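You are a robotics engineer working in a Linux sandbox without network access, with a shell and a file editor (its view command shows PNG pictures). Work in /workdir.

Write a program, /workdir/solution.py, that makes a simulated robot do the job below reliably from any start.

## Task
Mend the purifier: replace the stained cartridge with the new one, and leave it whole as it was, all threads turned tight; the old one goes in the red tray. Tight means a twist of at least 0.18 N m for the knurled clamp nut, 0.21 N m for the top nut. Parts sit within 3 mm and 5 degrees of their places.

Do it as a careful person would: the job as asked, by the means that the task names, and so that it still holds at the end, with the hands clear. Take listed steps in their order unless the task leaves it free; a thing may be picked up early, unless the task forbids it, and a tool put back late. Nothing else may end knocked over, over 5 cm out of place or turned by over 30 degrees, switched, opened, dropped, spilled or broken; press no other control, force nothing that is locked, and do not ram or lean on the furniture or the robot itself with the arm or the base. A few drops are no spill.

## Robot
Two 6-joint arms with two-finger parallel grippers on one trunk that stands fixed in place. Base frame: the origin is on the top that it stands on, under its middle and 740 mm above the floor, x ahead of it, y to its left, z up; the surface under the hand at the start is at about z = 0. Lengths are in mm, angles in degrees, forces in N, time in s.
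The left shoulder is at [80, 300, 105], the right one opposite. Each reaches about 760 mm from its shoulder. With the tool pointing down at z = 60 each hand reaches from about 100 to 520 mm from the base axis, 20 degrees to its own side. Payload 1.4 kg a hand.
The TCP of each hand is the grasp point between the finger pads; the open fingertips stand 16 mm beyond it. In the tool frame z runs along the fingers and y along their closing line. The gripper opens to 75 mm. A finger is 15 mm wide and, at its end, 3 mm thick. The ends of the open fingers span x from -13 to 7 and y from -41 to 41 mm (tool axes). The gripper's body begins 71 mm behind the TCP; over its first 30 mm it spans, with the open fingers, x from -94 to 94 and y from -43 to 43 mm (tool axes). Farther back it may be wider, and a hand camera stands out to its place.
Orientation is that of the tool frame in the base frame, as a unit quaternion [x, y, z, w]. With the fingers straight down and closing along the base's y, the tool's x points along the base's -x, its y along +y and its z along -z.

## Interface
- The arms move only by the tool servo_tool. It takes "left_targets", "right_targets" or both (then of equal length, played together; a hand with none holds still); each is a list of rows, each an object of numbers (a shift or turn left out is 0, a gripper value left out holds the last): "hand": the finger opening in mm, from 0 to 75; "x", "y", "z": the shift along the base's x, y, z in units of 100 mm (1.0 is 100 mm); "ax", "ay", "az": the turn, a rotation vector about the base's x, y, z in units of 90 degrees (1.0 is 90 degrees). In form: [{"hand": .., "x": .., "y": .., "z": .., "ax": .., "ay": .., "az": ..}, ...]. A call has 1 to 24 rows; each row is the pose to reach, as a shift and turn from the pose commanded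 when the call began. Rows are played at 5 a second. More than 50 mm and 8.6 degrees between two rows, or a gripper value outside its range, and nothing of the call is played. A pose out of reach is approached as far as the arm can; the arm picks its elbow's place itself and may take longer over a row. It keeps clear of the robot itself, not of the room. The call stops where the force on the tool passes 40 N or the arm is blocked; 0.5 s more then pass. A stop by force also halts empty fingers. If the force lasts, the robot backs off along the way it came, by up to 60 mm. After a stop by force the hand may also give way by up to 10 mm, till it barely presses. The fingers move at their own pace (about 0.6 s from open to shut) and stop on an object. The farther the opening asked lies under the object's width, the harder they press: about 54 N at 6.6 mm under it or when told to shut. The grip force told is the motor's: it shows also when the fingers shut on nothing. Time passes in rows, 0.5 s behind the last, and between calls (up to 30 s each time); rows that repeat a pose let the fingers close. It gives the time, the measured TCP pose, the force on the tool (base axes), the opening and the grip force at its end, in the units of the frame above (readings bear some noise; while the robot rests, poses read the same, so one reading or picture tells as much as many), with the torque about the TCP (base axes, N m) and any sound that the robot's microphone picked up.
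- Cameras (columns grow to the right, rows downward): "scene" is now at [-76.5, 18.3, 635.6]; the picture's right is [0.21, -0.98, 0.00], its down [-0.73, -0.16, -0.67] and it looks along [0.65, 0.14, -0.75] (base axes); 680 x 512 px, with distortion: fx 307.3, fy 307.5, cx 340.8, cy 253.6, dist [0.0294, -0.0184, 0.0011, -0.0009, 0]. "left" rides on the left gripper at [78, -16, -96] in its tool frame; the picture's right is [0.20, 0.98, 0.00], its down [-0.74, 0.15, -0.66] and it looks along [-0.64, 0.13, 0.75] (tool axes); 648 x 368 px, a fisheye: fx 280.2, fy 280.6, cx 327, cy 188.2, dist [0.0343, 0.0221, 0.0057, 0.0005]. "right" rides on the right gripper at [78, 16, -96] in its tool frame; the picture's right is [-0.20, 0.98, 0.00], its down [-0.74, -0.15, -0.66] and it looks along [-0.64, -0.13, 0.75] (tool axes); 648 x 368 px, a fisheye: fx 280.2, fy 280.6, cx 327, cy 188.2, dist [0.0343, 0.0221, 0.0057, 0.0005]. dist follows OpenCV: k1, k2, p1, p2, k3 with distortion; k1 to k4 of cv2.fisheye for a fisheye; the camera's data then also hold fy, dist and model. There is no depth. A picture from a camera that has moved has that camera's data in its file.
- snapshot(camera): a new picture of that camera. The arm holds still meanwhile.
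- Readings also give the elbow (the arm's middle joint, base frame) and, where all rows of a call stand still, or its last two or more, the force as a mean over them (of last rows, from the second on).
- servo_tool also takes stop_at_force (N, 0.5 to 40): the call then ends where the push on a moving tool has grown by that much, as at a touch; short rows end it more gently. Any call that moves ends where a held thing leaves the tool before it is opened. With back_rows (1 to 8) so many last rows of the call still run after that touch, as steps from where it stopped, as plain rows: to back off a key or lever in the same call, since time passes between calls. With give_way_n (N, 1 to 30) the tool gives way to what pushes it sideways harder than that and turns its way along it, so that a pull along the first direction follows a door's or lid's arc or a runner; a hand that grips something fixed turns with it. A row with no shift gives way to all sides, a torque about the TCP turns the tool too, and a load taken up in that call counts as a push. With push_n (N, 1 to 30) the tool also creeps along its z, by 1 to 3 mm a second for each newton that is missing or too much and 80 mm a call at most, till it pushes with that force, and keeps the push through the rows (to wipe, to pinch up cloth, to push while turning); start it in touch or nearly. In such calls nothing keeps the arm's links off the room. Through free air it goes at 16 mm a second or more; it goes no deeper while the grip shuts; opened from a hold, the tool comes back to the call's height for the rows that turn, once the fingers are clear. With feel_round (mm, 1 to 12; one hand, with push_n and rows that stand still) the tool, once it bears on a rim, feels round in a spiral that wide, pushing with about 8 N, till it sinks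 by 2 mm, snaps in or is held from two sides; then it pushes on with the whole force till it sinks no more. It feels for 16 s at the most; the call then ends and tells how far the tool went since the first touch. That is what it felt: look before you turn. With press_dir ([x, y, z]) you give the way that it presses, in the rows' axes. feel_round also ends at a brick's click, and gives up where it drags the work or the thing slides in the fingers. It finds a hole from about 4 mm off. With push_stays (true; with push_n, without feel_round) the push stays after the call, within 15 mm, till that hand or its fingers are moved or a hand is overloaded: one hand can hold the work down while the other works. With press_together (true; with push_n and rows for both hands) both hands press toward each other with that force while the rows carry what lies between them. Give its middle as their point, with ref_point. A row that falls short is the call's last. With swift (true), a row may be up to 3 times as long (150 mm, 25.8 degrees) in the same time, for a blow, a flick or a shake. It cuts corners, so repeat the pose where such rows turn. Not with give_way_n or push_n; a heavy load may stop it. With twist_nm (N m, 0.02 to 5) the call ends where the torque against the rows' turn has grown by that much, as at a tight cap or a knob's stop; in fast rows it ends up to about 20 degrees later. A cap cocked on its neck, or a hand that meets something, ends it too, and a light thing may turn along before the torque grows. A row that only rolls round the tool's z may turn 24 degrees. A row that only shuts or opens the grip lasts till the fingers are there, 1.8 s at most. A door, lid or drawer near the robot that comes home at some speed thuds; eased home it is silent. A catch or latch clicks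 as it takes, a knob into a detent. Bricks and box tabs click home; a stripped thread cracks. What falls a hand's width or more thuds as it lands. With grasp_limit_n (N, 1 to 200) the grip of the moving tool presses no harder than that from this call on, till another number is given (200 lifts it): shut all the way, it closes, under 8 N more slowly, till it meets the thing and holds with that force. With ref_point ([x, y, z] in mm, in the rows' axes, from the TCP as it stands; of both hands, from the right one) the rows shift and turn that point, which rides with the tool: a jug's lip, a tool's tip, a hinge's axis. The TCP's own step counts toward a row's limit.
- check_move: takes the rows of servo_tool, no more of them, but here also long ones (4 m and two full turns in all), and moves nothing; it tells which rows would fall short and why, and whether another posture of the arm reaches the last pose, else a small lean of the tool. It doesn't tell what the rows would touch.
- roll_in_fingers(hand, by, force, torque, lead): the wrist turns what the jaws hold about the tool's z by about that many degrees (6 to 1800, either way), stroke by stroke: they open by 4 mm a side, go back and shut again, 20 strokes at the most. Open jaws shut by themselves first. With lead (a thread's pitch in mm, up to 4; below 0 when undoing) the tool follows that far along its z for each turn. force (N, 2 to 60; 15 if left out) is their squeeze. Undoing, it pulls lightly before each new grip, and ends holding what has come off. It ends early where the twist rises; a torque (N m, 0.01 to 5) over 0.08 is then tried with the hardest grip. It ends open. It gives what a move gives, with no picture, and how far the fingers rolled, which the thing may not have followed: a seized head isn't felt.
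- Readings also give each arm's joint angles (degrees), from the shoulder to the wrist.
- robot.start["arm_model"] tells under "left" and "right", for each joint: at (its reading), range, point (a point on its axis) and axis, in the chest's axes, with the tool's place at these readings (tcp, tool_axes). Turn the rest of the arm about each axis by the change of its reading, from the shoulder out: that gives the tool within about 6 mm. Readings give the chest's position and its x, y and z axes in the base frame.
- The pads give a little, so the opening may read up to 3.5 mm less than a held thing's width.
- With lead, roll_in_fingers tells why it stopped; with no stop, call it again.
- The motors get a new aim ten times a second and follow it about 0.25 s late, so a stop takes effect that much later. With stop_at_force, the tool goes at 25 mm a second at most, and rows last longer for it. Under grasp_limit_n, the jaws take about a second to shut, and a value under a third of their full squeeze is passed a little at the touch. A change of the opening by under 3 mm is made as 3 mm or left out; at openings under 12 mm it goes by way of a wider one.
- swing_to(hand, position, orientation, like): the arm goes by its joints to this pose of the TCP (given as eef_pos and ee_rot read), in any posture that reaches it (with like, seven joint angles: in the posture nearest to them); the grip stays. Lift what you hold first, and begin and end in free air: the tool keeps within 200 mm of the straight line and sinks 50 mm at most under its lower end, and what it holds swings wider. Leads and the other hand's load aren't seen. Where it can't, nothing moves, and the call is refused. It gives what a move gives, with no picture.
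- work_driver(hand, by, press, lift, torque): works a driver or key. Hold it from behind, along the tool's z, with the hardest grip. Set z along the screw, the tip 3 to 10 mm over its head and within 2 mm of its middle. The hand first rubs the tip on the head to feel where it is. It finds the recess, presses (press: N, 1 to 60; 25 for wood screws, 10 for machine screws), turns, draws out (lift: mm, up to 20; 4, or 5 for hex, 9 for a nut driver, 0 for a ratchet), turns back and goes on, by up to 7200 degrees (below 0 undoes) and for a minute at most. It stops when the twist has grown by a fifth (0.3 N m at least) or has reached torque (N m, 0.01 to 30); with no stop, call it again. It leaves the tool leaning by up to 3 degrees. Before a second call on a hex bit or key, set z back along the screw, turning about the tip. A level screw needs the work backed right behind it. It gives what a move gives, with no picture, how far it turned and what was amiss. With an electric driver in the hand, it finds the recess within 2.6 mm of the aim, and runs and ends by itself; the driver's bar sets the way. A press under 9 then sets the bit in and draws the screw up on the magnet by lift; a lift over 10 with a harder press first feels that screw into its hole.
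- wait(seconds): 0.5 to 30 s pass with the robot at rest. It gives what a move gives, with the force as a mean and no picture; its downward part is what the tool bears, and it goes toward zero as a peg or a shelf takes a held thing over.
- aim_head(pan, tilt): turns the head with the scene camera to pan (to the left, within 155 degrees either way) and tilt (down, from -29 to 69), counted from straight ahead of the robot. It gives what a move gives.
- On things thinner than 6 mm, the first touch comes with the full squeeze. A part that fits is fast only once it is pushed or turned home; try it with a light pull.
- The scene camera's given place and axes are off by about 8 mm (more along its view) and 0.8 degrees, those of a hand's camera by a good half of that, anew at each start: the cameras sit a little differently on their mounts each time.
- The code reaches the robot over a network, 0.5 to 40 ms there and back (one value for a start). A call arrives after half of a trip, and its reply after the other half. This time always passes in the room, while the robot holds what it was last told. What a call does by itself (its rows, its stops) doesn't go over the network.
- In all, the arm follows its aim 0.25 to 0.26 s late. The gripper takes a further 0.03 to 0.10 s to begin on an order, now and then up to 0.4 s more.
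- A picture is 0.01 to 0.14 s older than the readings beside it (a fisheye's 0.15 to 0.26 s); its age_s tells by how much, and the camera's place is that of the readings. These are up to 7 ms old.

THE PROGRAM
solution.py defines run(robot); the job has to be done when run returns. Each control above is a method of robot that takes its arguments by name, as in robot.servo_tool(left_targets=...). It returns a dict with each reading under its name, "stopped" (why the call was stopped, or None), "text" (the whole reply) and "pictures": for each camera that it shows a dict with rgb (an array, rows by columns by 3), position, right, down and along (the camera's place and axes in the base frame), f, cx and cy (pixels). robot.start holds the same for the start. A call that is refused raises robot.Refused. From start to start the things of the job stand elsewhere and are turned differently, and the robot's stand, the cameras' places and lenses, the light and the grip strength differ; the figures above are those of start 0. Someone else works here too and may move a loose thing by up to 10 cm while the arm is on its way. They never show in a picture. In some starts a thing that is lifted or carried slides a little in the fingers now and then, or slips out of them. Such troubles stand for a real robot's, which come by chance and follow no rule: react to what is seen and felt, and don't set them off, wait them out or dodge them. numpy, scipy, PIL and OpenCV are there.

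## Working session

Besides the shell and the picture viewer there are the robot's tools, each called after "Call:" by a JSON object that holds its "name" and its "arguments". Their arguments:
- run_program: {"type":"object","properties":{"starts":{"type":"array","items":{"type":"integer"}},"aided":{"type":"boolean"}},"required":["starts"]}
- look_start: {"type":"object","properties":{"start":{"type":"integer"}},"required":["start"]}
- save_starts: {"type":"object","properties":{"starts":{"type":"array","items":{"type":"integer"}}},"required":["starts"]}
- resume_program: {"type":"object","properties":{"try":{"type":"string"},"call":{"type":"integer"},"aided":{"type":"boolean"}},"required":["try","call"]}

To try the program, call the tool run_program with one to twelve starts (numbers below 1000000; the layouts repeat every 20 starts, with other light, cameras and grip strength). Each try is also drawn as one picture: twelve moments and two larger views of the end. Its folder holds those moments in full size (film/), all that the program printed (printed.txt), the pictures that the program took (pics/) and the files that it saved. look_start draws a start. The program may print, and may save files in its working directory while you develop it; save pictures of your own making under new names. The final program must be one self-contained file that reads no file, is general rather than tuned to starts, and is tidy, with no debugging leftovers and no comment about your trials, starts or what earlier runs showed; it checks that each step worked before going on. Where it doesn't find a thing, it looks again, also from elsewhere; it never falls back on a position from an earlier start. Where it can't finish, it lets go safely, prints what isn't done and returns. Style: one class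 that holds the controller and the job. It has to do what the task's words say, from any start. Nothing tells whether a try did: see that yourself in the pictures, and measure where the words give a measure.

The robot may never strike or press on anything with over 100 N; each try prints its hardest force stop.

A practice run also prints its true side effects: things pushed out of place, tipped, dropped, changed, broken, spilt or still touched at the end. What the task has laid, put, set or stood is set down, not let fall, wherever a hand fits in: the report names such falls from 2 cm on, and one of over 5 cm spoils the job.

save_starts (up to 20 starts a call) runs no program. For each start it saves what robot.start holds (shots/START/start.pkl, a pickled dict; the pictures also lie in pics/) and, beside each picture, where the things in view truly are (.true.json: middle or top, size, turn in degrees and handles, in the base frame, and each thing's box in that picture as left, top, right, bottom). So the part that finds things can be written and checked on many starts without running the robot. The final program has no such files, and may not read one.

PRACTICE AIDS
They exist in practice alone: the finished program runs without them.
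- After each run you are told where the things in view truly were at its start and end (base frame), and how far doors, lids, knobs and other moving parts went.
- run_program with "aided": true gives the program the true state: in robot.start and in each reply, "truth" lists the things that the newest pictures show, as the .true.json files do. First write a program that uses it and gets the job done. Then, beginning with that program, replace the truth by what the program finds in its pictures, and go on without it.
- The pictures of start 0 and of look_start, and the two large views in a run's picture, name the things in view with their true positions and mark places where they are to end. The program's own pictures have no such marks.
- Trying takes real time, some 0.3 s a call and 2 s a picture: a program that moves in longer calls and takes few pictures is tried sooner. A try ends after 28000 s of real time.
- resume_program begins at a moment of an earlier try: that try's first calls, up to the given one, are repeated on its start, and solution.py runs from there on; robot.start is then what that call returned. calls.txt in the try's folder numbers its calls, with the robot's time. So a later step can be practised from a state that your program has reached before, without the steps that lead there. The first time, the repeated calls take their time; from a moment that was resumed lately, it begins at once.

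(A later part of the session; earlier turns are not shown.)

```bash
cd /workdir; cat src/f_class.py
```

```text
# ---------------------------------------------------------------- the job

class Mender:
    """Drives the robot through the job. A step that goes wrong raises RuntimeError and is tried again."""

    def __init__(self, robot):
        self.robot, self.reading = robot, dict(robot.start)
        self.arms = {hand: make_arm(robot.start, hand) for hand in HANDS}
        self.aims = {hand: self.read_pose(hand) for hand in HANDS}
        self.purifier = self.tray = self.board = self.leaflet = self.held = self.dropped = self.retried = None
        self.drift, self.spout_ends = np.zeros((3, 3)), list(SPOUTS)
        self.stack, self.above_seat = ["old cartridge", *ORDER[1:]], 0.0
        self.loose, self.fitted, self.missed, self.tumbled, self.upside_down = {}, [], [], [], None
        self.spots, self.margins = np.zeros((0, 3)), np.zeros(0)
        self.surveyed, self.mapped, self.repeats = False, False, 0

    # ------------------------------------------------------------ moving

    def call(self, control, **arguments):
        reply = getattr(self.robot, control)(**arguments)
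        self.reading.update(reply)
        for hand, arm in self.arms.items():
            track_joints(arm, np.array(self.reading[hand + "_joint angles"])[JOINTS])
        return reply

    def read_pose(self, hand):
        result = pose(self.reading[hand + "_eef_pos"])
        result[:3, :3] = Rotation.from_quat(self.reading[hand + "_ee_rot"]).as_matrix()
        return result

    def opening(self, hand):
        return self.reading[hand + "_gripper_width"]

    def load_of(self, hand):
        return self.held if self.held and self.held.hand == hand else None

    def tool(self, hand):
        """Where the hand truly is, as far as known."""
        arm, read = self.arms[hand], self.read_pose(hand)
        return nudged(read, true_tool(arm, arm.joints).error, read[:3, 3])

    def play(self, hand, targets, openings=None, touching=False, **options):
        """Pass through these true poses, one a row; openings maps rows to finger openings.

        A hand that is touching something is off its aim, so its rows count from the aim, not the reading."""
        arm, joints = self.arms[hand], self.arms[hand].joints
        aims = []
        for target in targets:
            joints = solve_joints(arm, target, joints, margin=-3)
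            if joints is None:
                raise RuntimeError(f"the {hand} hand can't reach")
            aims.append(nudged(target, -true_tool(arm, joints).error, target[:3, 3]))
        origin = self.aims[hand] if touching else self.read_pose(hand)
        for first in range(0, len(aims), 24):
            rows = []
            for index, aim in enumerate(aims[first:first + 24], first):
                change = np.r_[(aim[:3, 3] - origin[:3, 3]) / 100, turn_of(aim @ inv(origin)) / 90]
                rows.append(dict(zip(("x", "y", "z", "ax", "ay", "az"), change.tolist())))
                if openings and index in openings:
                    rows[-1]["hand"] = float(openings[index])
            reply = self.call("servo_tool", **{hand + "_targets": rows}, **options)
            origin = self.aims[hand] = self.read_pose(hand) if reply["stopped"] else aim
            self.check_hold(hand, reply["stopped"] or "")
            if reply["stopped"]:
                return reply["stopped"]
        return None

    def check_hold(self, hand, stop):
        held = self.load_of(hand)
        if held and ("left the tool" in stop or self.opening(hand) < PARTS[held.name].width - 5):
            self.held, self.dropped = None, Record(name=held.name, hand=hand, pose=self.tool(hand) @ held.grip)
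            raise RuntimeError(f"the {held.name} slipped out of the fingers")

    def slide(self, hand, target, step=25.0, **options):
        """Go straight to the target by so many mm a row."""
        return self.play(hand, [*steps_between(self.tool(hand), target, step, 6), target], **options)

    def lift(self, hand, height):
        """Go straight up by this much, or as far as the arm reaches."""
        arm, tool = self.arms[hand], self.tool(hand)
        while height > 0 and solve_joints(arm, lifted(tool, height), arm.joints, margin=-1) is None:
            height -= 4
        return self.slide(hand, lifted(tool, max(height, 0)), 12)

    def settle(self, hand, target, tolerance=0.6):
        """Go straight to the target through free air, and make up for the arm's sag."""
        for _ in range(3):
            miss = inv(target) @ self.tool(hand)
            if norm(miss[:3, 3]) < tolerance and norm(turn_of(miss)) < tolerance:
                break
            if self.slide(hand, target):
                raise RuntimeError(f"the {hand} hand was stopped")

    def trim(self, hand, axes=1):
        """Let the free hand's later aims make up for half of its present miss along and about these axes."""
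        aim, read = self.aims[hand], self.read_pose(hand)
        miss = np.r_[read[:3, 3] - aim[:3, 3], turn_of(read @ inv(aim))]
        self.aims[hand] = nudged(aim, np.clip(miss, -2, 2) * axes / 2, aim[:3, 3])

    def set_fingers(self, hand, opening, **options):
        self.call("servo_tool", **{hand + "_targets": [{"hand": float(opening)}]}, **options)

    def obstacles(self, hand, ignored=()):
        """What this hand must keep clear of; ignored may name loose parts, the "stack" and the "tray"."""
        other = self.tool("right" if hand == "left" else "left")
        things = [(np.eye(4), MAST), (other, [box([-95, -65, -230], [110, 65, 15], None)]),
                  (pose(self.arms[hand].base), ARM_BASE)]
        things += [(placed, PARTS[name].solids) for name, placed in self.loose.items() if name not in ignored]
        if self.purifier is not None:
            radius = max((PARTS[name].radius for name in self.stack), default=0)
            top = max((PARTS[name].seat + PARTS[name].height for name in self.stack), default=30) + self.above_seat
            tower = [] if "stack" in ignored else [cylinder(radius + 1, 0, top, None), cylinder(6, 0, ROD_TIP, None)]
            things.append((self.purifier, [FOOT, *(SPOUTS[end] for end in self.spout_ends), *tower]))
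        if self.tray is not None and "tray" not in ignored:
            things.append((self.tray, TRAY))
        if self.board is not None:
            things.append((self.board, BOARD))
        if self.leaflet is not None:
            things.append((self.leaflet, BEHIND_LEAFLET))
        return things

    def room(self, hand, tools, opening, ignored=(), load=None):
        """For each pose, the gap between the hand with its load and the things round it."""
        tips, rest = hand_spheres(self.arms[hand], opening)
        spheres = np.vstack([tips, rest])
        if load:
            points = moved(load.grip, np.vstack([solid.core[::6] for solid in PARTS[load.name].solids]))
            spheres = np.vstack([spheres, np.c_[points, np.zeros(len(points))]])
        above_table = [3 * (headroom(tool, rest) - 6) for tool in tools]
        return np.minimum(clearances(tools, spheres, self.obstacles(hand, ignored)), above_table)

    def waypoints(self, hand, tool, joints, height, draw_in):
        """Joint angles that rise from this pose toward the height, and then perhaps draw the hand in."""
        arm, points = self.arms[hand], [joints]
        for rise in np.arange(20, height - tool[2, 3] + 20, 20):
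            higher = solve_joints(arm, lifted(tool, rise), points[-1])
            if higher is None:
                break
            points = [joints, higher]
        if draw_in:
            outward = tool[:3, 3] * [1, 1, 0] - arm.base
            place = arm.base + unit(outward) * np.clip(norm(outward), 260, 330) + height * UP
            points.append(solve_joints(arm, hand_pose(place, bearing(outward), 38)))
        return [point for point in points if point is not None]

    def leave_rod(self, hand):
        """If the fingers or their load are round the rod, lift them straight off it."""
        for _ in range(4):
            tool = self.tool(hand)
            if self.purifier is None or norm(tool[:2, 3] - self.purifier[:2, 3]) > 35:
                return
            lowest = self.underside() if self.load_of(hand) else tool[2, 3] - 18
            rise = self.purifier_top() + 10 - lowest
            if rise < 6:
                return
            if self.lift(hand, rise):
                break
        raise RuntimeError(f"the {hand} hand is caught on the rod")

    def purifier_top(self):
        return 152 + self.above_seat if "top nut" in self.stack else ROD_TIP

    def travel(self, hand, goal, opening=None):
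        """Go to the goal by the lowest route that keeps clear of everything."""
        self.leave_rod(hand)
        arm, start = self.arms[hand], self.tool(hand)
        end = solve_joints(arm, goal, margin=0)
        if end is None:
            raise RuntimeError(f"the {hand} hand can't reach")
        load, routes = self.load_of(hand), []
        for height, draw_in in ROUTES[2 * (self.repeats % 3):]:
            route = self.waypoints(hand, start, arm.joints, height, draw_in)
            route += self.waypoints(hand, goal, end, height, draw_in)[::-1]
            tools = [start] + [tool for a, b in zip(route, route[1:]) for tool in joint_steps(arm, a, b, 15, 8)]
            gaps = self.room(hand, tools, max(opening or 0, self.opening(hand)), load=load)
            way = np.r_[0, np.cumsum([norm(b[:3, 3] - a[:3, 3]) for a, b in zip(tools, tools[1:])])]
            wanted = np.minimum(28, np.minimum(gaps[0] + 0.15 * way, gaps[-1] + 0.15 * (way[-1] - way)))
            routes.append((np.min(gaps - wanted), route))
            if routes[-1][0] > -2:
                break
        _, route = max(routes, key=lambda option: option[0])
        tools = [tool for a, b in zip(route, route[1:]) for tool in joint_steps(arm, a, b, 25 if load else 40, 7.5)]
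        if self.play(hand, [*tools, goal], None if opening is None else {0: opening}):
            raise RuntimeError(f"the {hand} hand was stopped on its way")
        self.settle(hand, goal, 3.0)
        if norm(self.tool(hand)[:3, 3] - goal[:3, 3]) > 8:
            raise RuntimeError(f"the {hand} hand fell short")

    def lookout(self, hand, azimuth=10.0, turn=0.0, reach=215.0):
        """A pose above everything from which the hand's camera overlooks the table."""
        arm = self.arms[hand]
        place = moved(pose(arm.base, [0, 0, arm.side * azimuth]), [reach, 0, 190])
        return hand_pose(place, arm.side * (azimuth + turn), 16 + (reach - 215) / 15)

    def rest(self, hand):
        if norm(self.tool(hand)[:3, 3] - self.lookout(hand)[:3, 3]) > 30:
            self.travel(hand, self.lookout(hand), None if self.load_of(hand) else 75)

    # ------------------------------------------------------------ seeing

    def look(self, camera):
        picture = self.call("snapshot", camera=camera)["pictures"][camera]
        if camera == "scene":
            return make_view(picture, given_pose(picture))
        tool = self.tool(camera)
        return make_view(picture, tool @ self.arms[camera].mount, tool, self.opening(camera))

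    def calibrate(self, hand):
        """Find how the camera sits on the hand from where the fingers show in its picture."""
        arm, fits = self.arms[hand], []
        for opening in (75, 45, 60):
            self.set_fingers(hand, opening)
            view = self.look(hand)
            edges = finger_edges(view)
            prior = spread([2.5, 2.5, 6], 0.3, view.pose)
            fit = fit_edges(view, lambda *_: edges, view.tool, prior, view.pose[:3, 3], (24, 12, 12, 8, 5, 3, 2, 2))
            if fit.support > 0.7:
                fits.append(inv(fit.pose) @ view.pose)
        if not fits:
            raise RuntimeError(f"the {hand} camera doesn't show the fingers")
        change = np.mean([np.r_[fit[:3, 3] - arm.mount[:3, 3], turn_of(fit @ inv(arm.mount))] for fit in fits], 0)
        arm.mount = nudged(arm.mount, change, arm.mount[:3, 3])

    def purifier_solids(self):
        """The solids of the purifier as it stands; a topmost part that is off its seat is left out."""
        names = self.stack[:-1] if self.above_seat else self.stack
        if "housing" in self.stack:
            return FRAME[:2] + FRAME[4:] + [solid for name in names[3:] for solid in seated(name)]
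        return FRAME + [solid for name in names for solid in seated(name)]

    def screens(self, view, ignored=()):
        """The known things that may hide others in this view."""
        things = [(placed, PARTS[name].solids) for name, placed in self.loose.items() if name not in ignored]
        if self.purifier is not None and "stack" not in ignored:
            things.append((self.purifier, self.purifier_solids()))
        if self.leaflet is not None:
            things.append((self.leaflet, LEAFLET))
        if self.held and self.held.name not in ignored:
            things.append((self.tool(self.held.hand) @ self.held.grip, PARTS[self.held.name].solids))
        return things

    def sight_purifier(self, hand, view):
        """Correct the arm's error, the view's pose and the purifier's drift by where the purifier shows.

        Gives the number of edge points that agree, or 0 if it isn't made out."""
        arm, foot = self.arms[hand], self.purifier[:3, 3]
        arm.doubt[-6:-3, -6:-3] += BACKLASH ** 2 * np.eye(3)
        slopes, drifts = true_tool(arm, arm.joints).slopes, np.eye(6)[:, [0, 1, 5]]
        drifts[:3, 2] = np.radians(np.cross(UP, view.tool[:3, 3] - foot))
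        prior = slopes @ arm.doubt @ slopes.T + drifts @ self.drift @ drifts.T
        reach = 60 if np.trace(prior[:3, :3]) > 40 else 16
        screens = [screen for screen in self.screens(view, ["stack"])
                   if norm(screen[0][:2, 3] - view.pose[:2, 3]) < norm(foot[:2] - view.pose[:2, 3]) + 60]
        fit = fit_body(view, self.purifier_solids(), self.purifier, prior, screens, view.tool[:3, 3],
                       (reach, 12, 8, 5, 3, 2, 2))
        if fit.support < 0.5 or fit.count < (25 if fit.support > 0.7 and reach < 20 else 50):
            return 0
        correction, arm.doubt = share_of(fit, prior, -slopes, arm.doubt)
        (x, y, yaw), self.drift = share_of(fit, prior, drifts, self.drift)
        arm.error += correction
        self.purifier = nudged(self.purifier, np.array([x, y, 0, 0, 0, yaw]), foot)
        view.tool = self.tool(hand)
        view.pose = view.tool @ arm.mount
        return fit.count

    def spot_on_rod(self, name, view):
        """Whether the view shows the part on top of the others on the rod; notes how far above its seat."""
        size, usable = PARTS[name], open_pixels(view, self.screens(view, ["stack", name]))
        seat, found = self.purifier @ pose((size.seat + size.height / 2) * UP), []
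        for height in (0, *np.subtract(size.ledges, size.seat)):
            fit = fit_body(view, size.solids, lifted(seat, height), spread([1, 1, 3], 1), [(self.purifier, FRAME)])
            likeness = resemblance(view, size.solids, fit.pose, usable)
            found.append((fit.support * (0.3 + 0.7 * likeness), fit.pose[2, 3] - seat[2, 3]))
        score, height = max(found)
        if score > 0.3:
            self.above_seat = height
        return score > 0.3

    def measure_grip(self, view):
        """Find how the held part now sits in the fingers: it may have slid down or swung."""
        held, pivot = self.held, moved(view.tool, GRIP_POINT)

        def fitted(slid, swing, doubt, reach):
            start = nudged(view.tool @ held.grip, np.r_[-slid * UP, swing * view.tool[:3, 1]], pivot)
            prior = spread([4, 1, 4], [1, doubt, 1], view.tool)
            return fit_body(view, PARTS[held.name].solids, start, prior, (), pivot, (reach, 6, 6, 4, 3, 2, 2))

        best = fitted(0, 0, 1.5, 6)
        needed = 1.25 * best.count
        for swing, slid in product((0, -14, 14, -28, 28), (0, 7, 14, 21, -7)):
            if best.support > 0.8:
                break
            fit = fitted(slid, swing, 6 if swing else 2.5, 12)
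            if fit.support > 0.62 and fit.count > needed:
                best, needed = fit, fit.count
        if best.support > 0.4:
            held.grip = inv(view.tool) @ pose(HELD_DEPTH * unit(best.pose[:3, 3] - view.pose[:3, 3])) @ best.pose
        return best.support

    def floor_at(self, point):
        """The height of what a thing would rest on here; None off the table, in the robot or behind the leaflet."""
        point = point * [1, 1, 0]
        posts = [np.zeros(3), *(arm.base for arm in self.arms.values())]
        if not (-120 < point[0] < 660 and abs(point[1]) < 700) or norm(posts - point, axis=1).min() < 65:
            return None
        if self.leaflet is not None and BEHIND_LEAFLET[0].distance(moved(inv(self.leaflet), point)) < -10:
            return None
        if self.purifier is not None and FOOT.distance(moved(inv(self.purifier), point + 11 * UP)) < 0:
            return 23.0
        return 2.0

    def part_fits(self, name, view):
        """The poses that a loose part may have in this view, each with its score."""
        size, last = PARTS[name], self.loose.get(name)
        fits = find_body(view, size.solids, stances_of(name), self.floor_at, self.screens(view, [name]), last)
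        for fit in fits:
            reversed_ends = last is not None and fit.pose[:3, 2] @ last[:3, 2] < 0
            fit.pose = at_rest(fit.pose @ pose(turn=[180 * reversed_ends, 0, 0]))
            if last is not None and norm(fit.pose[:3, 3] - last[:3, 3]) < 12 and tilt_of(inv(last) @ fit.pose) < 45:
                fit.score += 0.15
            elif size.height < 2 * size.radius and tilt_of(fit.pose) > 45:
                fit.score *= 0.8
        return [fit for fit in fits if fit.support > 0.55 and fit.score > 0.45]

    def spot_part(self, name, view, least=0.0):
        """Look for a loose part in this view and note where it is; least is the lowest score that counts."""
        fits = [fit for fit in self.part_fits(name, view) if fit.score > least]
        if fits:
            self.loose[name] = max(fits, key=lambda fit: fit.score).pose
        return bool(fits)

    def find_flat(self, solids, view, last=None):
        """The pose of a thing that stands flat on the table, or None."""
        fits = find_body(view, solids, FLAT_STANCES, self.floor_at, self.screens(view), last)
        if not fits or fits[0].score < 0.55:
            return None
        return pose(fits[0].pose[:3, 3] * [1, 1, 0], [0, 0, bearing(fits[0].pose[:3, 0])])

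    def spot_tray(self, view):
        found = self.find_flat(TRAY, view, self.tray)
        self.tray = self.tray if found is None else found
        return found is not None

    def spot_purifier(self, view):
        solids = [solid for name in self.stack[3:] for solid in seated(name)][::-1] + [FOOT]
        if "top nut" not in self.stack:
            solids = self.purifier_solids()
        fits = find_body(view, solids, FLAT_STANCES, lambda point: self.floor_at(point) and 2.0)
        if not fits or fits[0].score < 0.55:
            return False
        self.purifier = pose(fits[0].pose[:3, 3] * [1, 1, 0], [0, 0, bearing(fits[0].pose[:3, 0])])
        self.spout_ends = list(SPOUTS)
        return True

    def spot_spout(self, view):
        """If one of the two corners of the foot shows plain, the spout is on the other one."""
        for end in SPOUTS:
            patch = moved(self.purifier, SPOUT_FOOT * [end, end, 1])
            grey = sampled(view.image, pixels(view, patch)).mean(1)
            if unhidden(view, patch, self.screens(view)).all() and grey.std() < 0.045 * grey.mean():
                self.spout_ends = [-end]

    def viewpoints(self):
        """Views of the table from one place after another."""
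        free = [hand for hand in HANDS if not self.load_of(hand)]
        for hand in free:
            self.rest(hand)
        yield from (self.look(camera) for camera in ("scene", *free))
        for pan in (25, -25, 0):
            self.call("aim_head", pan=pan, tilt=52)
            yield self.look("scene")
        for azimuth, turn in ((-25, 0), (-50, -30), (-30, 45), (35, 15), (10, -60)):
            for hand in free:
                self.travel(hand, self.lookout(hand, azimuth, turn), 75)
                view = self.look(hand)
                if self.purifier is not None:
                    self.sight_purifier(hand, view)
                yield view
                self.rest(hand)

    def seek(self, name, spot):
        if not any(spot(view) for view in self.viewpoints()):
            raise RuntimeError(f"the {name} is nowhere to be seen")

    def misses_at(self, placed):
        return sum(norm(placed[:2, 3] - place[:2]) < 30 for place in self.missed)

    def seek_part(self, name):
        """Look for a part all over the table, with less trust in the places where it has been missed."""
        found = []
        for view in self.viewpoints():
            found += [(fit.score - 0.2 * self.misses_at(fit.pose), fit.pose) for fit in self.part_fits(name, view)]
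            if any(score > 0.6 for score, _ in found):
                break
        if not found:
            raise RuntimeError(f"the {name} is nowhere to be seen")
        self.loose[name] = max(found, key=lambda option: option[0])[1]

    def seek_purifier(self, hand):
        """Find the purifier again when it isn't where it was."""
        self.seek("purifier", self.spot_purifier)
        self.drift = 200 * DRIFT
        self.face_purifier(hand)
        raise RuntimeError("the purifier was not where it was expected")

    def map_table(self):
        """Look over the table from above: where the things are, and the spots where it is bare."""
        for hand in HANDS:
            self.rest(hand)
        self.call("aim_head", pan=0, tilt=52)
        view = self.look("scene")
        if (leaflet := find_leaflet(view)) is not None:
            self.leaflet = leaflet
        for name in self.loose if self.surveyed else ["new cartridge"]:
            self.spot_part(name, view, 0.6)
        if (board := self.find_flat(BOARD, view, self.board)) is not None:
            self.board = board
        self.spot_tray(view)
        grid = np.stack([*np.mgrid[60:561:10, -540:541:10], np.zeros((51, 109))], -1)
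        bare = cv2.medianBlur(bare_table(view, grid)[0].astype(np.uint8), 3)
        margins = 10 * cv2.distanceTransform(np.pad(bare, 1), cv2.DIST_L2, 5)[1:-1:2, 1:-1:2]
        self.spots, self.margins, self.mapped = grid[::2, ::2].reshape(-1, 3), margins.ravel(), True

    def survey(self):
        """Calibrate the hands and find the things of the job."""
        self.call("aim_head", pan=0, tilt=52)
        for hand in HANDS:
            if self.tool(hand)[2, 3] < 150:
                self.slide(hand, pose([-70, 0, 25]) @ self.tool(hand), 35)
            self.travel(hand, self.lookout(hand))
            self.calibrate(hand)
        self.seek("purifier", self.spot_purifier)
        self.map_table()
        if self.tray is None:
            self.seek("red tray", self.spot_tray)
        if "new cartridge" not in self.loose:
            self.seek_part("new cartridge")
        for hand in HANDS:
            self.face_purifier(hand)
            self.rest(hand)
        self.surveyed = True

    def face_purifier(self, hand):
        """Take this hand's bearings on the purifier from a safe distance."""
        arm = self.arms[hand]
        toward = self.purifier[:3, 3] - arm.base
        for turn, back in ((0, 110), (20, 110), (-20, 60)):
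            reach = np.clip(norm(toward) - back, 215, 330)
            self.travel(hand, self.lookout(hand, arm.side * bearing(toward), turn, reach))
            view = self.look(hand)
            if self.sight_purifier(hand, view):
                return self.spot_spout(view)
        raise RuntimeError(f"the {hand} camera doesn't make out the purifier")
```

```bash
cd /workdir; cat src/g_handle.py
```

```text
    # ------------------------------------------------------------ planning

    def on_rod(self, name):
        """A place: where the part's middle is, how far it is lifted from there, and what it may be near."""
        size = PARTS[name]
        return Record(middle=self.purifier[:3, 3] + (size.seat + size.height / 2) * UP,
                      rise=ROD_TIP + 14 - size.seat, ignored=["stack", name], turning=size.lead > 0)

    def on_table(self, name, middle):
        return Record(middle=middle, rise=PARTS[name].grip + 32, ignored=[name], turning=False)

    def in_tray(self, name):
        return Record(middle=self.tray[:3, 3] + (TRAY_FLOOR + PARTS[name].height / 2) * UP,
                      rise=55, ignored=["tray", name], turning=False)

    def swing(self, hand, name, grip, middle, heading):
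        """The headings between which the hand can turn a nut here."""
        arm, ends = self.arms[hand], []
        for sense in (-1, 1):
            joints, reached = None, heading
            for trial in heading + sense * np.arange(0, 81, 8):
                tool = holding_upright(grip, middle + 10 * UP, trial)
                joints = solve_joints(arm, tool, joints, margin=4)
                if joints is None or self.room(hand, [lifted(tool, -10)], 45, ["stack", name])[0] < 10:
                    break
                reached = trial
            ends.append(reached)
        return ends

    def plan_place(self, hand, name, grip, place):
        """The best heading for having the part upright at the place: the tool's pose and a cost, or None."""
        arm, best = self.arms[hand], None
        outward = place.middle * [1, 1, 0] - arm.base
        favoured = bearing(outward) + (0, 40, -40)[self.repeats % 3]
        for offset in sorted(range(-165, 181, 15), key=abs) if norm(outward) < 620 else []:
            if best and best.cost < abs(offset) / 10:
                break
            tool = holding_upright(grip, place.middle, favoured + offset)
            if moved(tool, [0, 0, 100])[:2] @ unit(outward)[:2] < tool[:2, 3] @ unit(outward)[:2] - 45:
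                continue
            joints = solve_joints(arm, tool, margin=4)
            if joints is None or solve_joints(arm, lifted(tool, place.rise), joints) is None:
                continue
            tools = [lifted(tool, rise) for rise in np.linspace(0, place.rise, 4)]
            gap = self.room(hand, tools, wide_for(name), place.ignored).min()
            cost = abs(offset) / 10 + max(0, 30 - gap) ** 2 / 40
            if gap > 3 and (not best or cost < best.cost):
                best = Record(hand=hand, grip=grip, tool=tool, cost=cost)
        if best:
            best.cost += max(0, norm(outward) - 330) / 25
        if best and place.turning:
            first, last = self.swing(hand, name, grip, place.middle, heading_of(best.tool))
            best.cost += 2000 / (last - first + 1) - 12
        return best

    def plan_carry(self, name, *places, pitches=(20, 26, 32, 38, 44, 14)):
        """The hand, grip and tool pose at the first place that suit all the places best, or None."""
        options = []
        for hand in HANDS:
            for pitch in pitches:
                plans, cost = [], abs(pitch - pitches[0]) / 3
                for place in places:
                    if all(plans) and all(cost < option[0] for option in options):
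                        plans.append(self.plan_place(hand, name, grip_of(name, pitch), place))
                        cost += plans[-1].cost if plans[-1] else np.inf
                if len(plans) == len(places) and all(plans):
                    options.append((cost, plans[0]))
        return min(options, key=lambda option: option[0])[1] if options else None

    def grip_cost(self, hand, name, tool):
        """What speaks against gripping a lying part with the tool here; infinite if it can't be done."""
        joints = solve_joints(self.arms[hand], tool, margin=4)
        if joints is None or solve_joints(self.arms[hand], lifted(tool, 70), joints) is None:
            return np.inf
        gap = self.room(hand, [lifted(tool, rise) for rise in (0, 25, 50)], wide_for(name), [name]).min()
        return max(0, 30 - gap) ** 2 / 40 + np.abs(joints[4:] - [90, 0]).sum() / 30 if gap > 3 else np.inf

    def plan_parking(self, hand, name, grip, fetcher, lying):
        """A bare spot of the table for the part, clear of everything and handy for the hand that fetches it."""
        size, spots, grip = PARTS[name], self.spots, stand_in(self.arms[hand], name, grip, lying)
        gaps = clearances([pose(spot + 15 * UP) for spot in spots], np.zeros((1, 4)), self.obstacles(hand, [name]))
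        reach = {side: norm(spots - self.arms[side].base, axis=1) for side in (hand, fetcher)}
        costs = np.maximum(0, 100 + size.radius - gaps) / 6 + np.maximum(0, 55 - self.margins) / 2
        costs += norm(spots - self.purifier[:3, 3], axis=1) / 70
        costs += sum(np.maximum(0, np.abs(distance - 310) - 40) / 8 for distance in reach.values())
        usable = (np.minimum(gaps - 10, self.margins) > size.radius + 15) & (np.abs(reach[hand] - 340) < 160)
        best, least = None, np.inf
        for index in [k for k in np.argsort(costs) if usable[k]][:120]:
            if least < costs[index] + 2:
                break
            place = self.on_table(name, spots[index] + size.height / 2 * UP)
            plan = self.plan_place(hand, name, grip, place)
            if plan and lying:
                later = hand_pose(spots[index] + (size.radius + 2) * UP, heading_of(plan.tool), 38)
                plan.cost += self.grip_cost(hand, name, later)
            if plan and plan.cost + costs[index] < least:
                least = plan.cost + costs[index]
                best = Record(place=place, tool=plan.tool, cost=least)
        return best

    def plan_standing(self, name, fetcher, pitches, lying):
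        """A grip on a lying part from which a quarter turn about the closing line stands it up, or None.

        With lying, the part is only to be moved to where there is room for that."""
        size, middle, options = PARTS[name], self.loose[name][:3, 3], []
        for hand, end, pitch in product(HANDS, (1,) if name == self.upside_down else (1, -1), pitches):
            down = end * self.loose[name][:3, 2]
            tool = hand_pose(middle - down * (size.height / 2 - size.grip) + 2 * UP, bearing(down * pitch), pitch)
            grip = inv(tool) @ pose(middle, [0, 0, bearing(down)]) @ pose(turn=[0, -90, 0])
            cost = self.grip_cost(hand, name, tool)
            if cost < np.inf and (parking := self.plan_parking(hand, name, grip, fetcher, lying)):
                options.append(Record(hand=hand, grip=grip, tool=tool, lying=lying, cost=cost + parking.cost))
        return min(options, key=lambda option: option.cost, default=None)

    # ------------------------------------------------------------ taking and setting down

    def begin(self, plan, rise, name):
        """Bring the planned hand, open, above its part; the other one makes way."""
        self.rest("right" if plan.hand == "left" else "left")
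        self.travel(plan.hand, lifted(plan.tool, rise), wide_for(name))

    def shut(self, hand, name, grip, rise):
        """Grip the part and tell whether it is held; fingers that miss it are opened and lifted clear."""
        self.set_fingers(hand, 0)
        self.held = Record(name=name, hand=hand, grip=grip)
        if abs(self.opening(hand) - PARTS[name].width) > 4:
            self.let_go(rise)
        return self.held is not None

    def let_go(self, rise):
        """Open the fingers and lift them clear."""
        hand, name, self.held = self.held.hand, self.held.name, None
        self.set_fingers(hand, wide_for(name))
        self.lift(hand, rise)

    def miss(self, name):
        """The part is not to be had where it was thought to be: look for it again."""
        self.missed.append(self.loose[name][:3, 3])
        self.seek_part(name)

    def take(self, name, plan):
        """Close in on a loose part, looking on the way, and lift it. False if it has to be planned anew."""
        hand, planned, rise = plan.hand, self.loose[name], PARTS[name].grip + 32
        self.begin(plan, rise, name)
        for height, allowed in ((rise, 30), (0, 7)):
            before = self.loose[name]
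            if not self.spot_part(name, self.look(hand)) and height and not self.misses_at(before):
                self.miss(name)
                return False
            change = inv(before) @ self.loose[name]
            if norm(change[:3, 3]) > allowed or tilt_of(change) > 15:
                self.lift(hand, rise - height)
                return False
            target = self.loose[name] @ inv(planned) @ plan.tool
            if height:
                self.settle(hand, lifted(target, height), 2.0)
            self.settle(hand, target, 2.0 if height else 0.8)
        if not self.shut(hand, name, plan.grip, rise):
            self.miss(name)
            return False
        del self.loose[name]
        self.missed = []
        self.lift(hand, rise)
        self.measure_grip(self.look(hand))
        return True

    def press_down(self, hand, target, deepest):
        """Sink to the target and on till the hand stops following; how far above the target it bears."""
        for depth in np.arange(2, deepest + 1, 4):
            self.slide(hand, lifted(target, -depth), 4, touching=depth > 2)
            height = self.tool(hand)[2, 3] - target[2, 3]
            if height + depth > 2.5:
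                return height
        return -np.inf

    def set_down(self, place, heading, lying=False):
        """Set the held part on the place, which it is already above, and let go."""
        hand, name = self.held.hand, self.held.name
        target = holding_upright(stand_in(self.arms[hand], name, self.held.grip, lying), place.middle, heading)
        self.settle(hand, lifted(target, 7), 1.5)
        if not -9 < self.press_down(hand, target, 12) < 9:
            self.lift(hand, place.rise)
            return False
        self.loose[name] = at_rest(self.tool(hand) @ self.held.grip)
        self.let_go(place.rise)
        return True

    def park(self, fetcher=None, lying=False):
        """Stand or lay the held part on a bare spot of the table."""
        hand, name = self.held.hand, self.held.name
        for attempt in range(8):
            grip = self.held.grip
            plan = self.plan_parking(hand, name, grip, fetcher or hand, lying)
            plan = plan or self.plan_parking(hand, name, grip, fetcher or hand, lying := not lying)
            if plan is None:
                break
            self.travel(hand, lifted(plan.tool, plan.place.rise))
            view, spot = self.look(hand), plan.place.middle * [1, 1, 0]
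            self.measure_grip(view)
            if attempt < 3 and tilt_of(inv(grip) @ self.held.grip) > 6:
                continue
            patch = spot + np.vstack([circle(radius, 0, 24) for radius in (10, 25, 40)])
            bare, seen = bare_table(view, patch, self.screens(view))
            if attempt > 4 or bare.sum() >= 0.85 * seen.sum() - 2:
                if self.set_down(plan.place, heading_of(plan.tool), lying):
                    return
            self.margins = np.minimum(self.margins, norm(self.spots - spot, axis=1) - 20)
        raise RuntimeError(f"there is no room to set the {name} down")

    def hand_for(self, name, place):
        plan = self.plan_carry(name, place)
        if plan is None:
            raise RuntimeError(f"no hand can take the {name} to its place")
        return plan.hand

    def stand_up(self, name, destination):
        """Get a loose part to stand; one that is upside down is laid down and stood on its other end."""
        for _ in range(8):
            if tilt_of(self.loose[name]) > 45:
                plan = self.plan_standing(name, self.hand_for(name, destination), (38, 44, -40, -46), False)
                plan = plan or self.plan_standing(name, self.hand_for(name, destination), (20, 5, -20), True)
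            elif name == self.upside_down:
                plan = self.plan_carry(name, self.on_table(name, self.loose[name][:3, 3]), pitches=(48, 38, 32))
            else:
                return
            laying = tilt_of(self.loose[name]) < 45
            if plan is None:
                self.miss(name)
            elif self.take(name, plan):
                self.upside_down = name if laying else None
                self.park(self.hand_for(name, destination), laying or plan.lying)
        raise RuntimeError(f"the {name} could not be stood up")

    def pick_up(self, name, destination):
        """Get a loose part upright into a hand that can take it to the destination."""
        for _ in range(8):
            self.stand_up(name, destination)
            source = self.on_table(name, self.loose[name][:3, 3])
            direct = self.plan_carry(name, source, destination)
            plan = direct or self.plan_carry(name, source, pitches=(20, 32, 44, 50, 5, -20, -40))
            if plan is None:
                self.miss(name)
            elif self.take(name, plan):
                if direct:
                    return
                self.park(self.hand_for(name, destination))
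        raise RuntimeError(f"the {name} could not be picked up")

    def discard(self):
        """Stand the held part in the red tray, or park it for a hand that can."""
        hand, name = self.held.hand, self.held.name
        for _ in range(4):
            place = self.in_tray(name)
            plan = self.plan_place(hand, name, self.held.grip, place)
            if plan is None:
                return self.park(self.hand_for(name, place))
            self.travel(hand, lifted(plan.tool, place.rise))
            view = self.look(hand)
            self.measure_grip(view)
            if not self.spot_tray(view):
                self.seek("red tray", self.spot_tray)
            elif norm(self.in_tray(name).middle - place.middle) < 25:
                if self.set_down(self.in_tray(name), heading_of(plan.tool)):
                    return self.spot_part(name, self.look(hand)) or self.seek_part(name)
        raise RuntimeError(f"the {name} could not be set in the tray")
```

```bash
cd /workdir; cat src/h_rod.py src/i_job.py src/j_run.py
```

```text
    # ------------------------------------------------------------ working on the rod

    def on_axis(self, underside, heading):
        """The tool's pose that has the held part upright on the rod's axis with its underside at this height."""
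        middle = self.purifier[:3, 3] + (underside + PARTS[self.held.name].height / 2) * UP
        return holding_upright(self.held.grip, middle, heading)

    def underside(self):
        return (self.tool(self.held.hand) @ self.held.grip)[2, 3] - PARTS[self.held.name].height / 2

    def grip_on_rod(self, name, *destinations):
        """Grip the topmost part of the purifier, if possible with a hand that reaches the destinations."""
        size, place = PARTS[name], self.on_rod(name)
        plan = self.plan_carry(name, place, *destinations) or self.plan_carry(name, place)
        if plan is None:
            raise RuntimeError(f"no hand can get at the {name}")
        hand, heading = plan.hand, heading_of(plan.tool)
        rise = self.purifier_top() + 22 - (size.seat + size.height - size.grip)
        while solve_joints(self.arms[hand], lifted(plan.tool, rise)) is None:
            rise -= 4
        self.begin(plan, rise, name)
        view = self.look(hand)
        if not self.sight_purifier(hand, view):
            self.seek_purifier(hand)
        if self.above_seat:
            self.spot_on_rod(name, view)

        def target():
            return holding_upright(plan.grip, self.on_rod(name).middle + self.above_seat * UP, heading)

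        self.settle(hand, lifted(target(), rise - self.above_seat), 2.0)
        self.settle(hand, target(), 2.0)
        self.sight_purifier(hand, self.look(hand))
        self.settle(hand, target(), 0.6)
        if not self.shut(hand, name, plan.grip, rise - self.above_seat):
            raise RuntimeError(f"the fingers missed the {name}")
        return heading

    def turn(self, nut, heading, bias, pace=22.0, **options):
        """Turn the gripped nut till the hand has this heading, leaning on it upward by bias mm."""
        hand, size = self.held.hand, PARTS[self.held.name]
        lead = size.lead / 360
        turns = np.linspace(0, heading - nut.heading, int(abs(heading - nut.heading) / pace) + 2)[1:]
        targets = [self.on_axis(nut.height + bias + lead * turn, nut.heading + turn) for turn in (*turns, turns[-1])]
        stopped = self.play(hand, targets, touching=True, swift=pace > 8, **options)
        turned = turns[-1] / 2 + wrapped(heading_of(self.tool(hand)) - nut.heading - turns[-1] / 2)
        nut.heading, nut.turned = nut.heading + turned, nut.turned + turned
        nut.height = max(nut.height + lead * turned, size.seat - 1.5)
        self.above_seat, self.drift = nut.height - size.seat, self.drift + DRIFT / 4
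        return stopped

    def regrip(self, nut, heading):
        """Open the fingers round the nut, swing to this heading and grip it again."""
        hand, size = self.held.hand, PARTS[self.held.name]
        back = np.linspace(nut.heading, heading, int(abs(heading - nut.heading) / 22) + 2)
        targets = [self.on_axis(nut.height, turn) for turn in (nut.heading, *back, heading, heading)]
        if self.play(hand, targets, {1: size.width + 10, len(targets) - 1: 0}, touching=True, swift=True):
            raise RuntimeError(f"the {hand} hand was stopped")
        self.trim(hand, np.eye(6)[2])
        nut.heading = heading

    def start_turning(self, heading):
        """The state of the gripped nut, with the headings between which the hand can turn it."""
        held = self.held
        first, last = self.swing(held.hand, held.name, held.grip, self.on_rod(held.name).middle, heading)
        return Record(heading=heading, height=self.underside(), turned=0.0, first=first, last=last)

    def unscrew(self, heading):
        """Turn the gripped nut back, at the last with a light pull, till it comes away."""
        nut, size = self.start_turning(heading), PARTS[self.held.name]
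        for stroke in range(45):
            if stroke:
                self.regrip(nut, nut.first)
            self.turn(nut, nut.last, 8 if stroke and self.above_seat > 4 * size.lead else 1)
            if self.underside() > nut.height + 4.5:
                back = np.linspace(nut.heading, heading, int(abs(heading - nut.heading) / 7) + 2)
                self.play(self.held.hand, [self.on_axis(nut.height + 9, turn) for turn in back], touching=True)
                return
        raise RuntimeError(f"the {self.held.name} doesn't come off")

    def pull_off(self, name, *destinations):
        """Get the topmost part off the rod and into a hand."""
        heading = self.grip_on_rod(name, *destinations)
        hand = self.held.hand
        if PARTS[name].lead:
            self.unscrew(heading)
        self.stack.remove(name)
        self.above_seat, self.drift = 0.0, self.drift + DRIFT
        if self.slide(hand, self.on_axis(ROD_TIP + 14, heading), 12, touching=True):
            raise RuntimeError(f"the {name} sticks")
        self.measure_grip(self.look(hand))

    def take_aim(self):
        """Look where the held part and the purifier are; how many of the purifier's edge points showed."""
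        view = self.look(self.held.hand)
        self.measure_grip(view)
        return self.sight_purifier(self.held.hand, view)

    def bring_over_rod(self, name):
        """Fetch a loose part and hold it just above the rod; the hand's heading."""
        place = self.on_rod(name)
        self.pick_up(name, place)
        plan = self.plan_place(self.held.hand, name, self.held.grip, place)
        if plan is None:
            raise RuntimeError(f"the {name} sits badly in the fingers")
        hand, heading = plan.hand, heading_of(plan.tool)
        for back, aside in ((0, 0), (70, 70), (70, -70), (100, 0), (0, 70), (0, -70)):
            vantage = pose(moved(pose(turn=[0, 0, heading]), [-back, aside, place.rise])) @ plan.tool
            in_reach = solve_joints(self.arms[hand], vantage, solve_joints(self.arms[hand], plan.tool)) is not None
            if not back and not aside or in_reach and self.room(hand, [vantage], 60, load=self.held)[0] > 12:
                self.travel(hand, vantage)
                if self.take_aim() >= 90:
                    break
        else:
            self.park()
            self.seek_purifier(hand)
        self.settle(hand, self.on_axis(ROD_TIP + 13, heading), 1.5)
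        self.take_aim()
        for _ in range(2):
            self.play(hand, [self.on_axis(ROD_TIP + height, heading) for height in (11, 11, 8, 5)], touching=True)
            self.trim(hand)
        return heading

    def rub(self, heading, direction):
        """Ease the caught part off its edge, press it lightly and drag it to and fro over the rod's middle.

        The wrist is soft, so the aim goes much farther aside than the part does."""
        height, way = self.underside(), moved(pose(turn=[0, 0, direction]), [1, 0, 0])
        path = [(-2, 2), (-2.5, 1), (-2.5, -3.5)] + [(aside, -3.5) for aside in (4, 8, 12, 12, 0, -6, -9, -12, -12, 0)]
        targets = [pose(aside * way) @ self.on_axis(height + above, heading) for aside, above in path]
        self.play(self.held.hand, targets, touching=True)

    def lower_on_rod(self, heading, rest):
        """Lower the held part till it bears at this height, rubbing it over the edges where it catches."""
        hand, rubs, looked_at = self.held.hand, 0, np.inf
        while rubs < 12 and (height := self.underside()) > PARTS[self.held.name].seat - 6:
            self.play(hand, [self.on_axis(height - depth, heading) for depth in (3.5, 7)], touching=True)
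            if self.underside() < height - 2:
                continue
            if self.underside() < looked_at - 3 or rubs % 4 == 0:
                self.take_aim()
                looked_at = self.underside()
            if self.underside() < rest + 2:
                return
            self.rub(heading, heading + 180 + 112.5 * rubs)
            rubs += 1
        raise RuntimeError(f"the {self.held.name} doesn't go down the rod")

    def screw_on(self, heading, free_turns):
        """Run the held nut down its thread and tighten it, till it withstands the twist twice running."""
        nut, withstood = self.start_turning(heading), False
        for stroke in range(45):
            if stroke:
                self.regrip(nut, nut.last)
            before, slowly = nut.turned, withstood or nut.turned < -360 * free_turns
            end, pace = (max(nut.first, nut.heading - 110), 5) if slowly else (nut.first, 22)
            stopped = "torque" in (self.turn(nut, end, -3, pace, twist_nm=TWIST) or "")
            if stopped and withstood and before - nut.turned < 40:
                return
            withstood = stopped
            if nut.turned < -360 * (THREAD_TURNS + 3):
                break
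        raise RuntimeError(f"the {self.held.name} doesn't get tight")

    def put_on(self, name):
        """Bring a part down the rod to its seat, a nut screwed tight, and see that it is there."""
        size, fetched = PARTS[name], name not in self.stack
        self.retried = None if fetched else name
        heading = self.bring_over_rod(name) if fetched else self.grip_on_rod(name)
        hand = self.held.hand
        self.upside_down = name if fetched and name in self.tumbled else None
        self.lower_on_rod(heading, size.seat + THREAD_TURNS * size.lead)
        if self.upside_down and size.lead and self.underside() < size.seat + 2.5:
            raise RuntimeError(f"the thread doesn't take the {name}")
        self.upside_down = None
        self.stack += [name] if fetched else []
        self.above_seat, self.drift = self.underside() - size.seat, self.drift + DRIFT
        if size.lead:
            self.screw_on(heading, THREAD_TURNS - 1.2 if fetched else -1)
        self.let_go(self.purifier_top() + 22 - (size.seat + size.height - size.grip))
        view = self.look(hand)
        self.sight_purifier(hand, view)
        if not self.spot_on_rod(name, view) or abs(self.above_seat) > 2:
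            raise RuntimeError(f"the {name} is not on its seat")
        self.above_seat = 0.0
        self.fitted.append(name)

    # ------------------------------------------------------------ the job

    def find_dropped(self):
        """Look where a part that left the fingers has got to."""
        name, hand, left_at = self.dropped.name, self.dropped.hand, self.dropped.pose
        self.set_fingers(hand, wide_for(name))
        if name in self.stack:
            self.stack.remove(name)
            self.above_seat = 0.0
        if norm(left_at[:2, 3] - self.purifier[:2, 3]) < 40:
            self.leave_rod(hand)
            view = self.look(hand)
            self.sight_purifier(hand, view)
            if self.spot_on_rod(name, view):
                self.stack.append(name)
        if name not in self.stack:
            self.tumbled += [name] if name in HANDED else []
            if not self.spot_part(name, self.look(hand)):
                self.seek_part(name)
        self.dropped = self.upside_down = None

    def lies_in_tray(self, name):
        return name in self.loose and np.all(np.abs(inv(self.tray) @ self.loose[name])[:2, 3] < [48, 38])

    def step(self):
        """Do what the state of the job asks for next; False when nothing is left."""
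        old, new = "old cartridge", "new cartridge"
        if not self.surveyed:
            self.survey()
        elif self.dropped:
            self.find_dropped()
        elif self.held and self.held.name in self.stack:
            self.let_go(0)
        elif not self.mapped:
            self.map_table()
        elif self.held and self.held.name == old:
            self.discard()
        elif self.held:
            self.park()
        elif old in self.stack and tilt_of(self.loose[new]) > 45:
            self.stand_up(new, self.on_rod(new))
        elif self.stack[-1:] == [old]:
            self.pull_off(old, self.in_tray(old))
        elif old in self.stack or self.retried in self.stack[len(self.fitted):]:
            self.pull_off(self.stack[-1])
        elif not self.lies_in_tray(old):
            self.pick_up(old, self.in_tray(old))
        elif self.fitted != ORDER:
            self.put_on(ORDER[len(self.fitted)])
        else:
            return False
        return True

    def mend(self):
        """Work through the job. When a trouble comes again, look afresh and go about it another way."""
        troubles = []
        while len(troubles) < MOST_SETBACKS:
            try:
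                progress = len(self.stack), len(self.fitted)
                if not self.step():
                    break
                if progress != (len(self.stack), len(self.fitted)):
                    self.repeats = 0
            except (RuntimeError, self.robot.Refused) as trouble:
                print(f"Setback: {trouble}.")
                self.repeats = troubles.count(str(trouble))
                self.mapped = self.mapped and not self.repeats
                troubles.append(str(trouble))
        self.finish()

    def finish(self):
        """Set down what is still held, take the hands clear and tell what is left undone."""
        try:
            if self.held and self.held.name not in self.stack:
                self.park()
        except (RuntimeError, self.robot.Refused) as trouble:
            print(f"Setback: {trouble}.")
        for hand in HANDS:
            try:
                if self.load_of(hand):
                    if self.held.name not in self.stack:
                        self.slide(hand, lifted(self.tool(hand), -self.underside() - 3), 10, stop_at_force=8)
                    self.let_go(30)
                self.rest(hand)
            except (RuntimeError, self.robot.Refused) as trouble:
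                print(f"The {hand} hand is not clear: {trouble}.")
        undone = [f"the {name} is not fitted" for name in ORDER if name not in self.fitted]
        if not self.lies_in_tray("old cartridge"):
            undone.append("the old cartridge is not in the red tray")
        print("Not done: " + "; ".join(undone) + "." if undone else "The purifier is mended.")


def run(robot):
    Mender(robot).mend()
```

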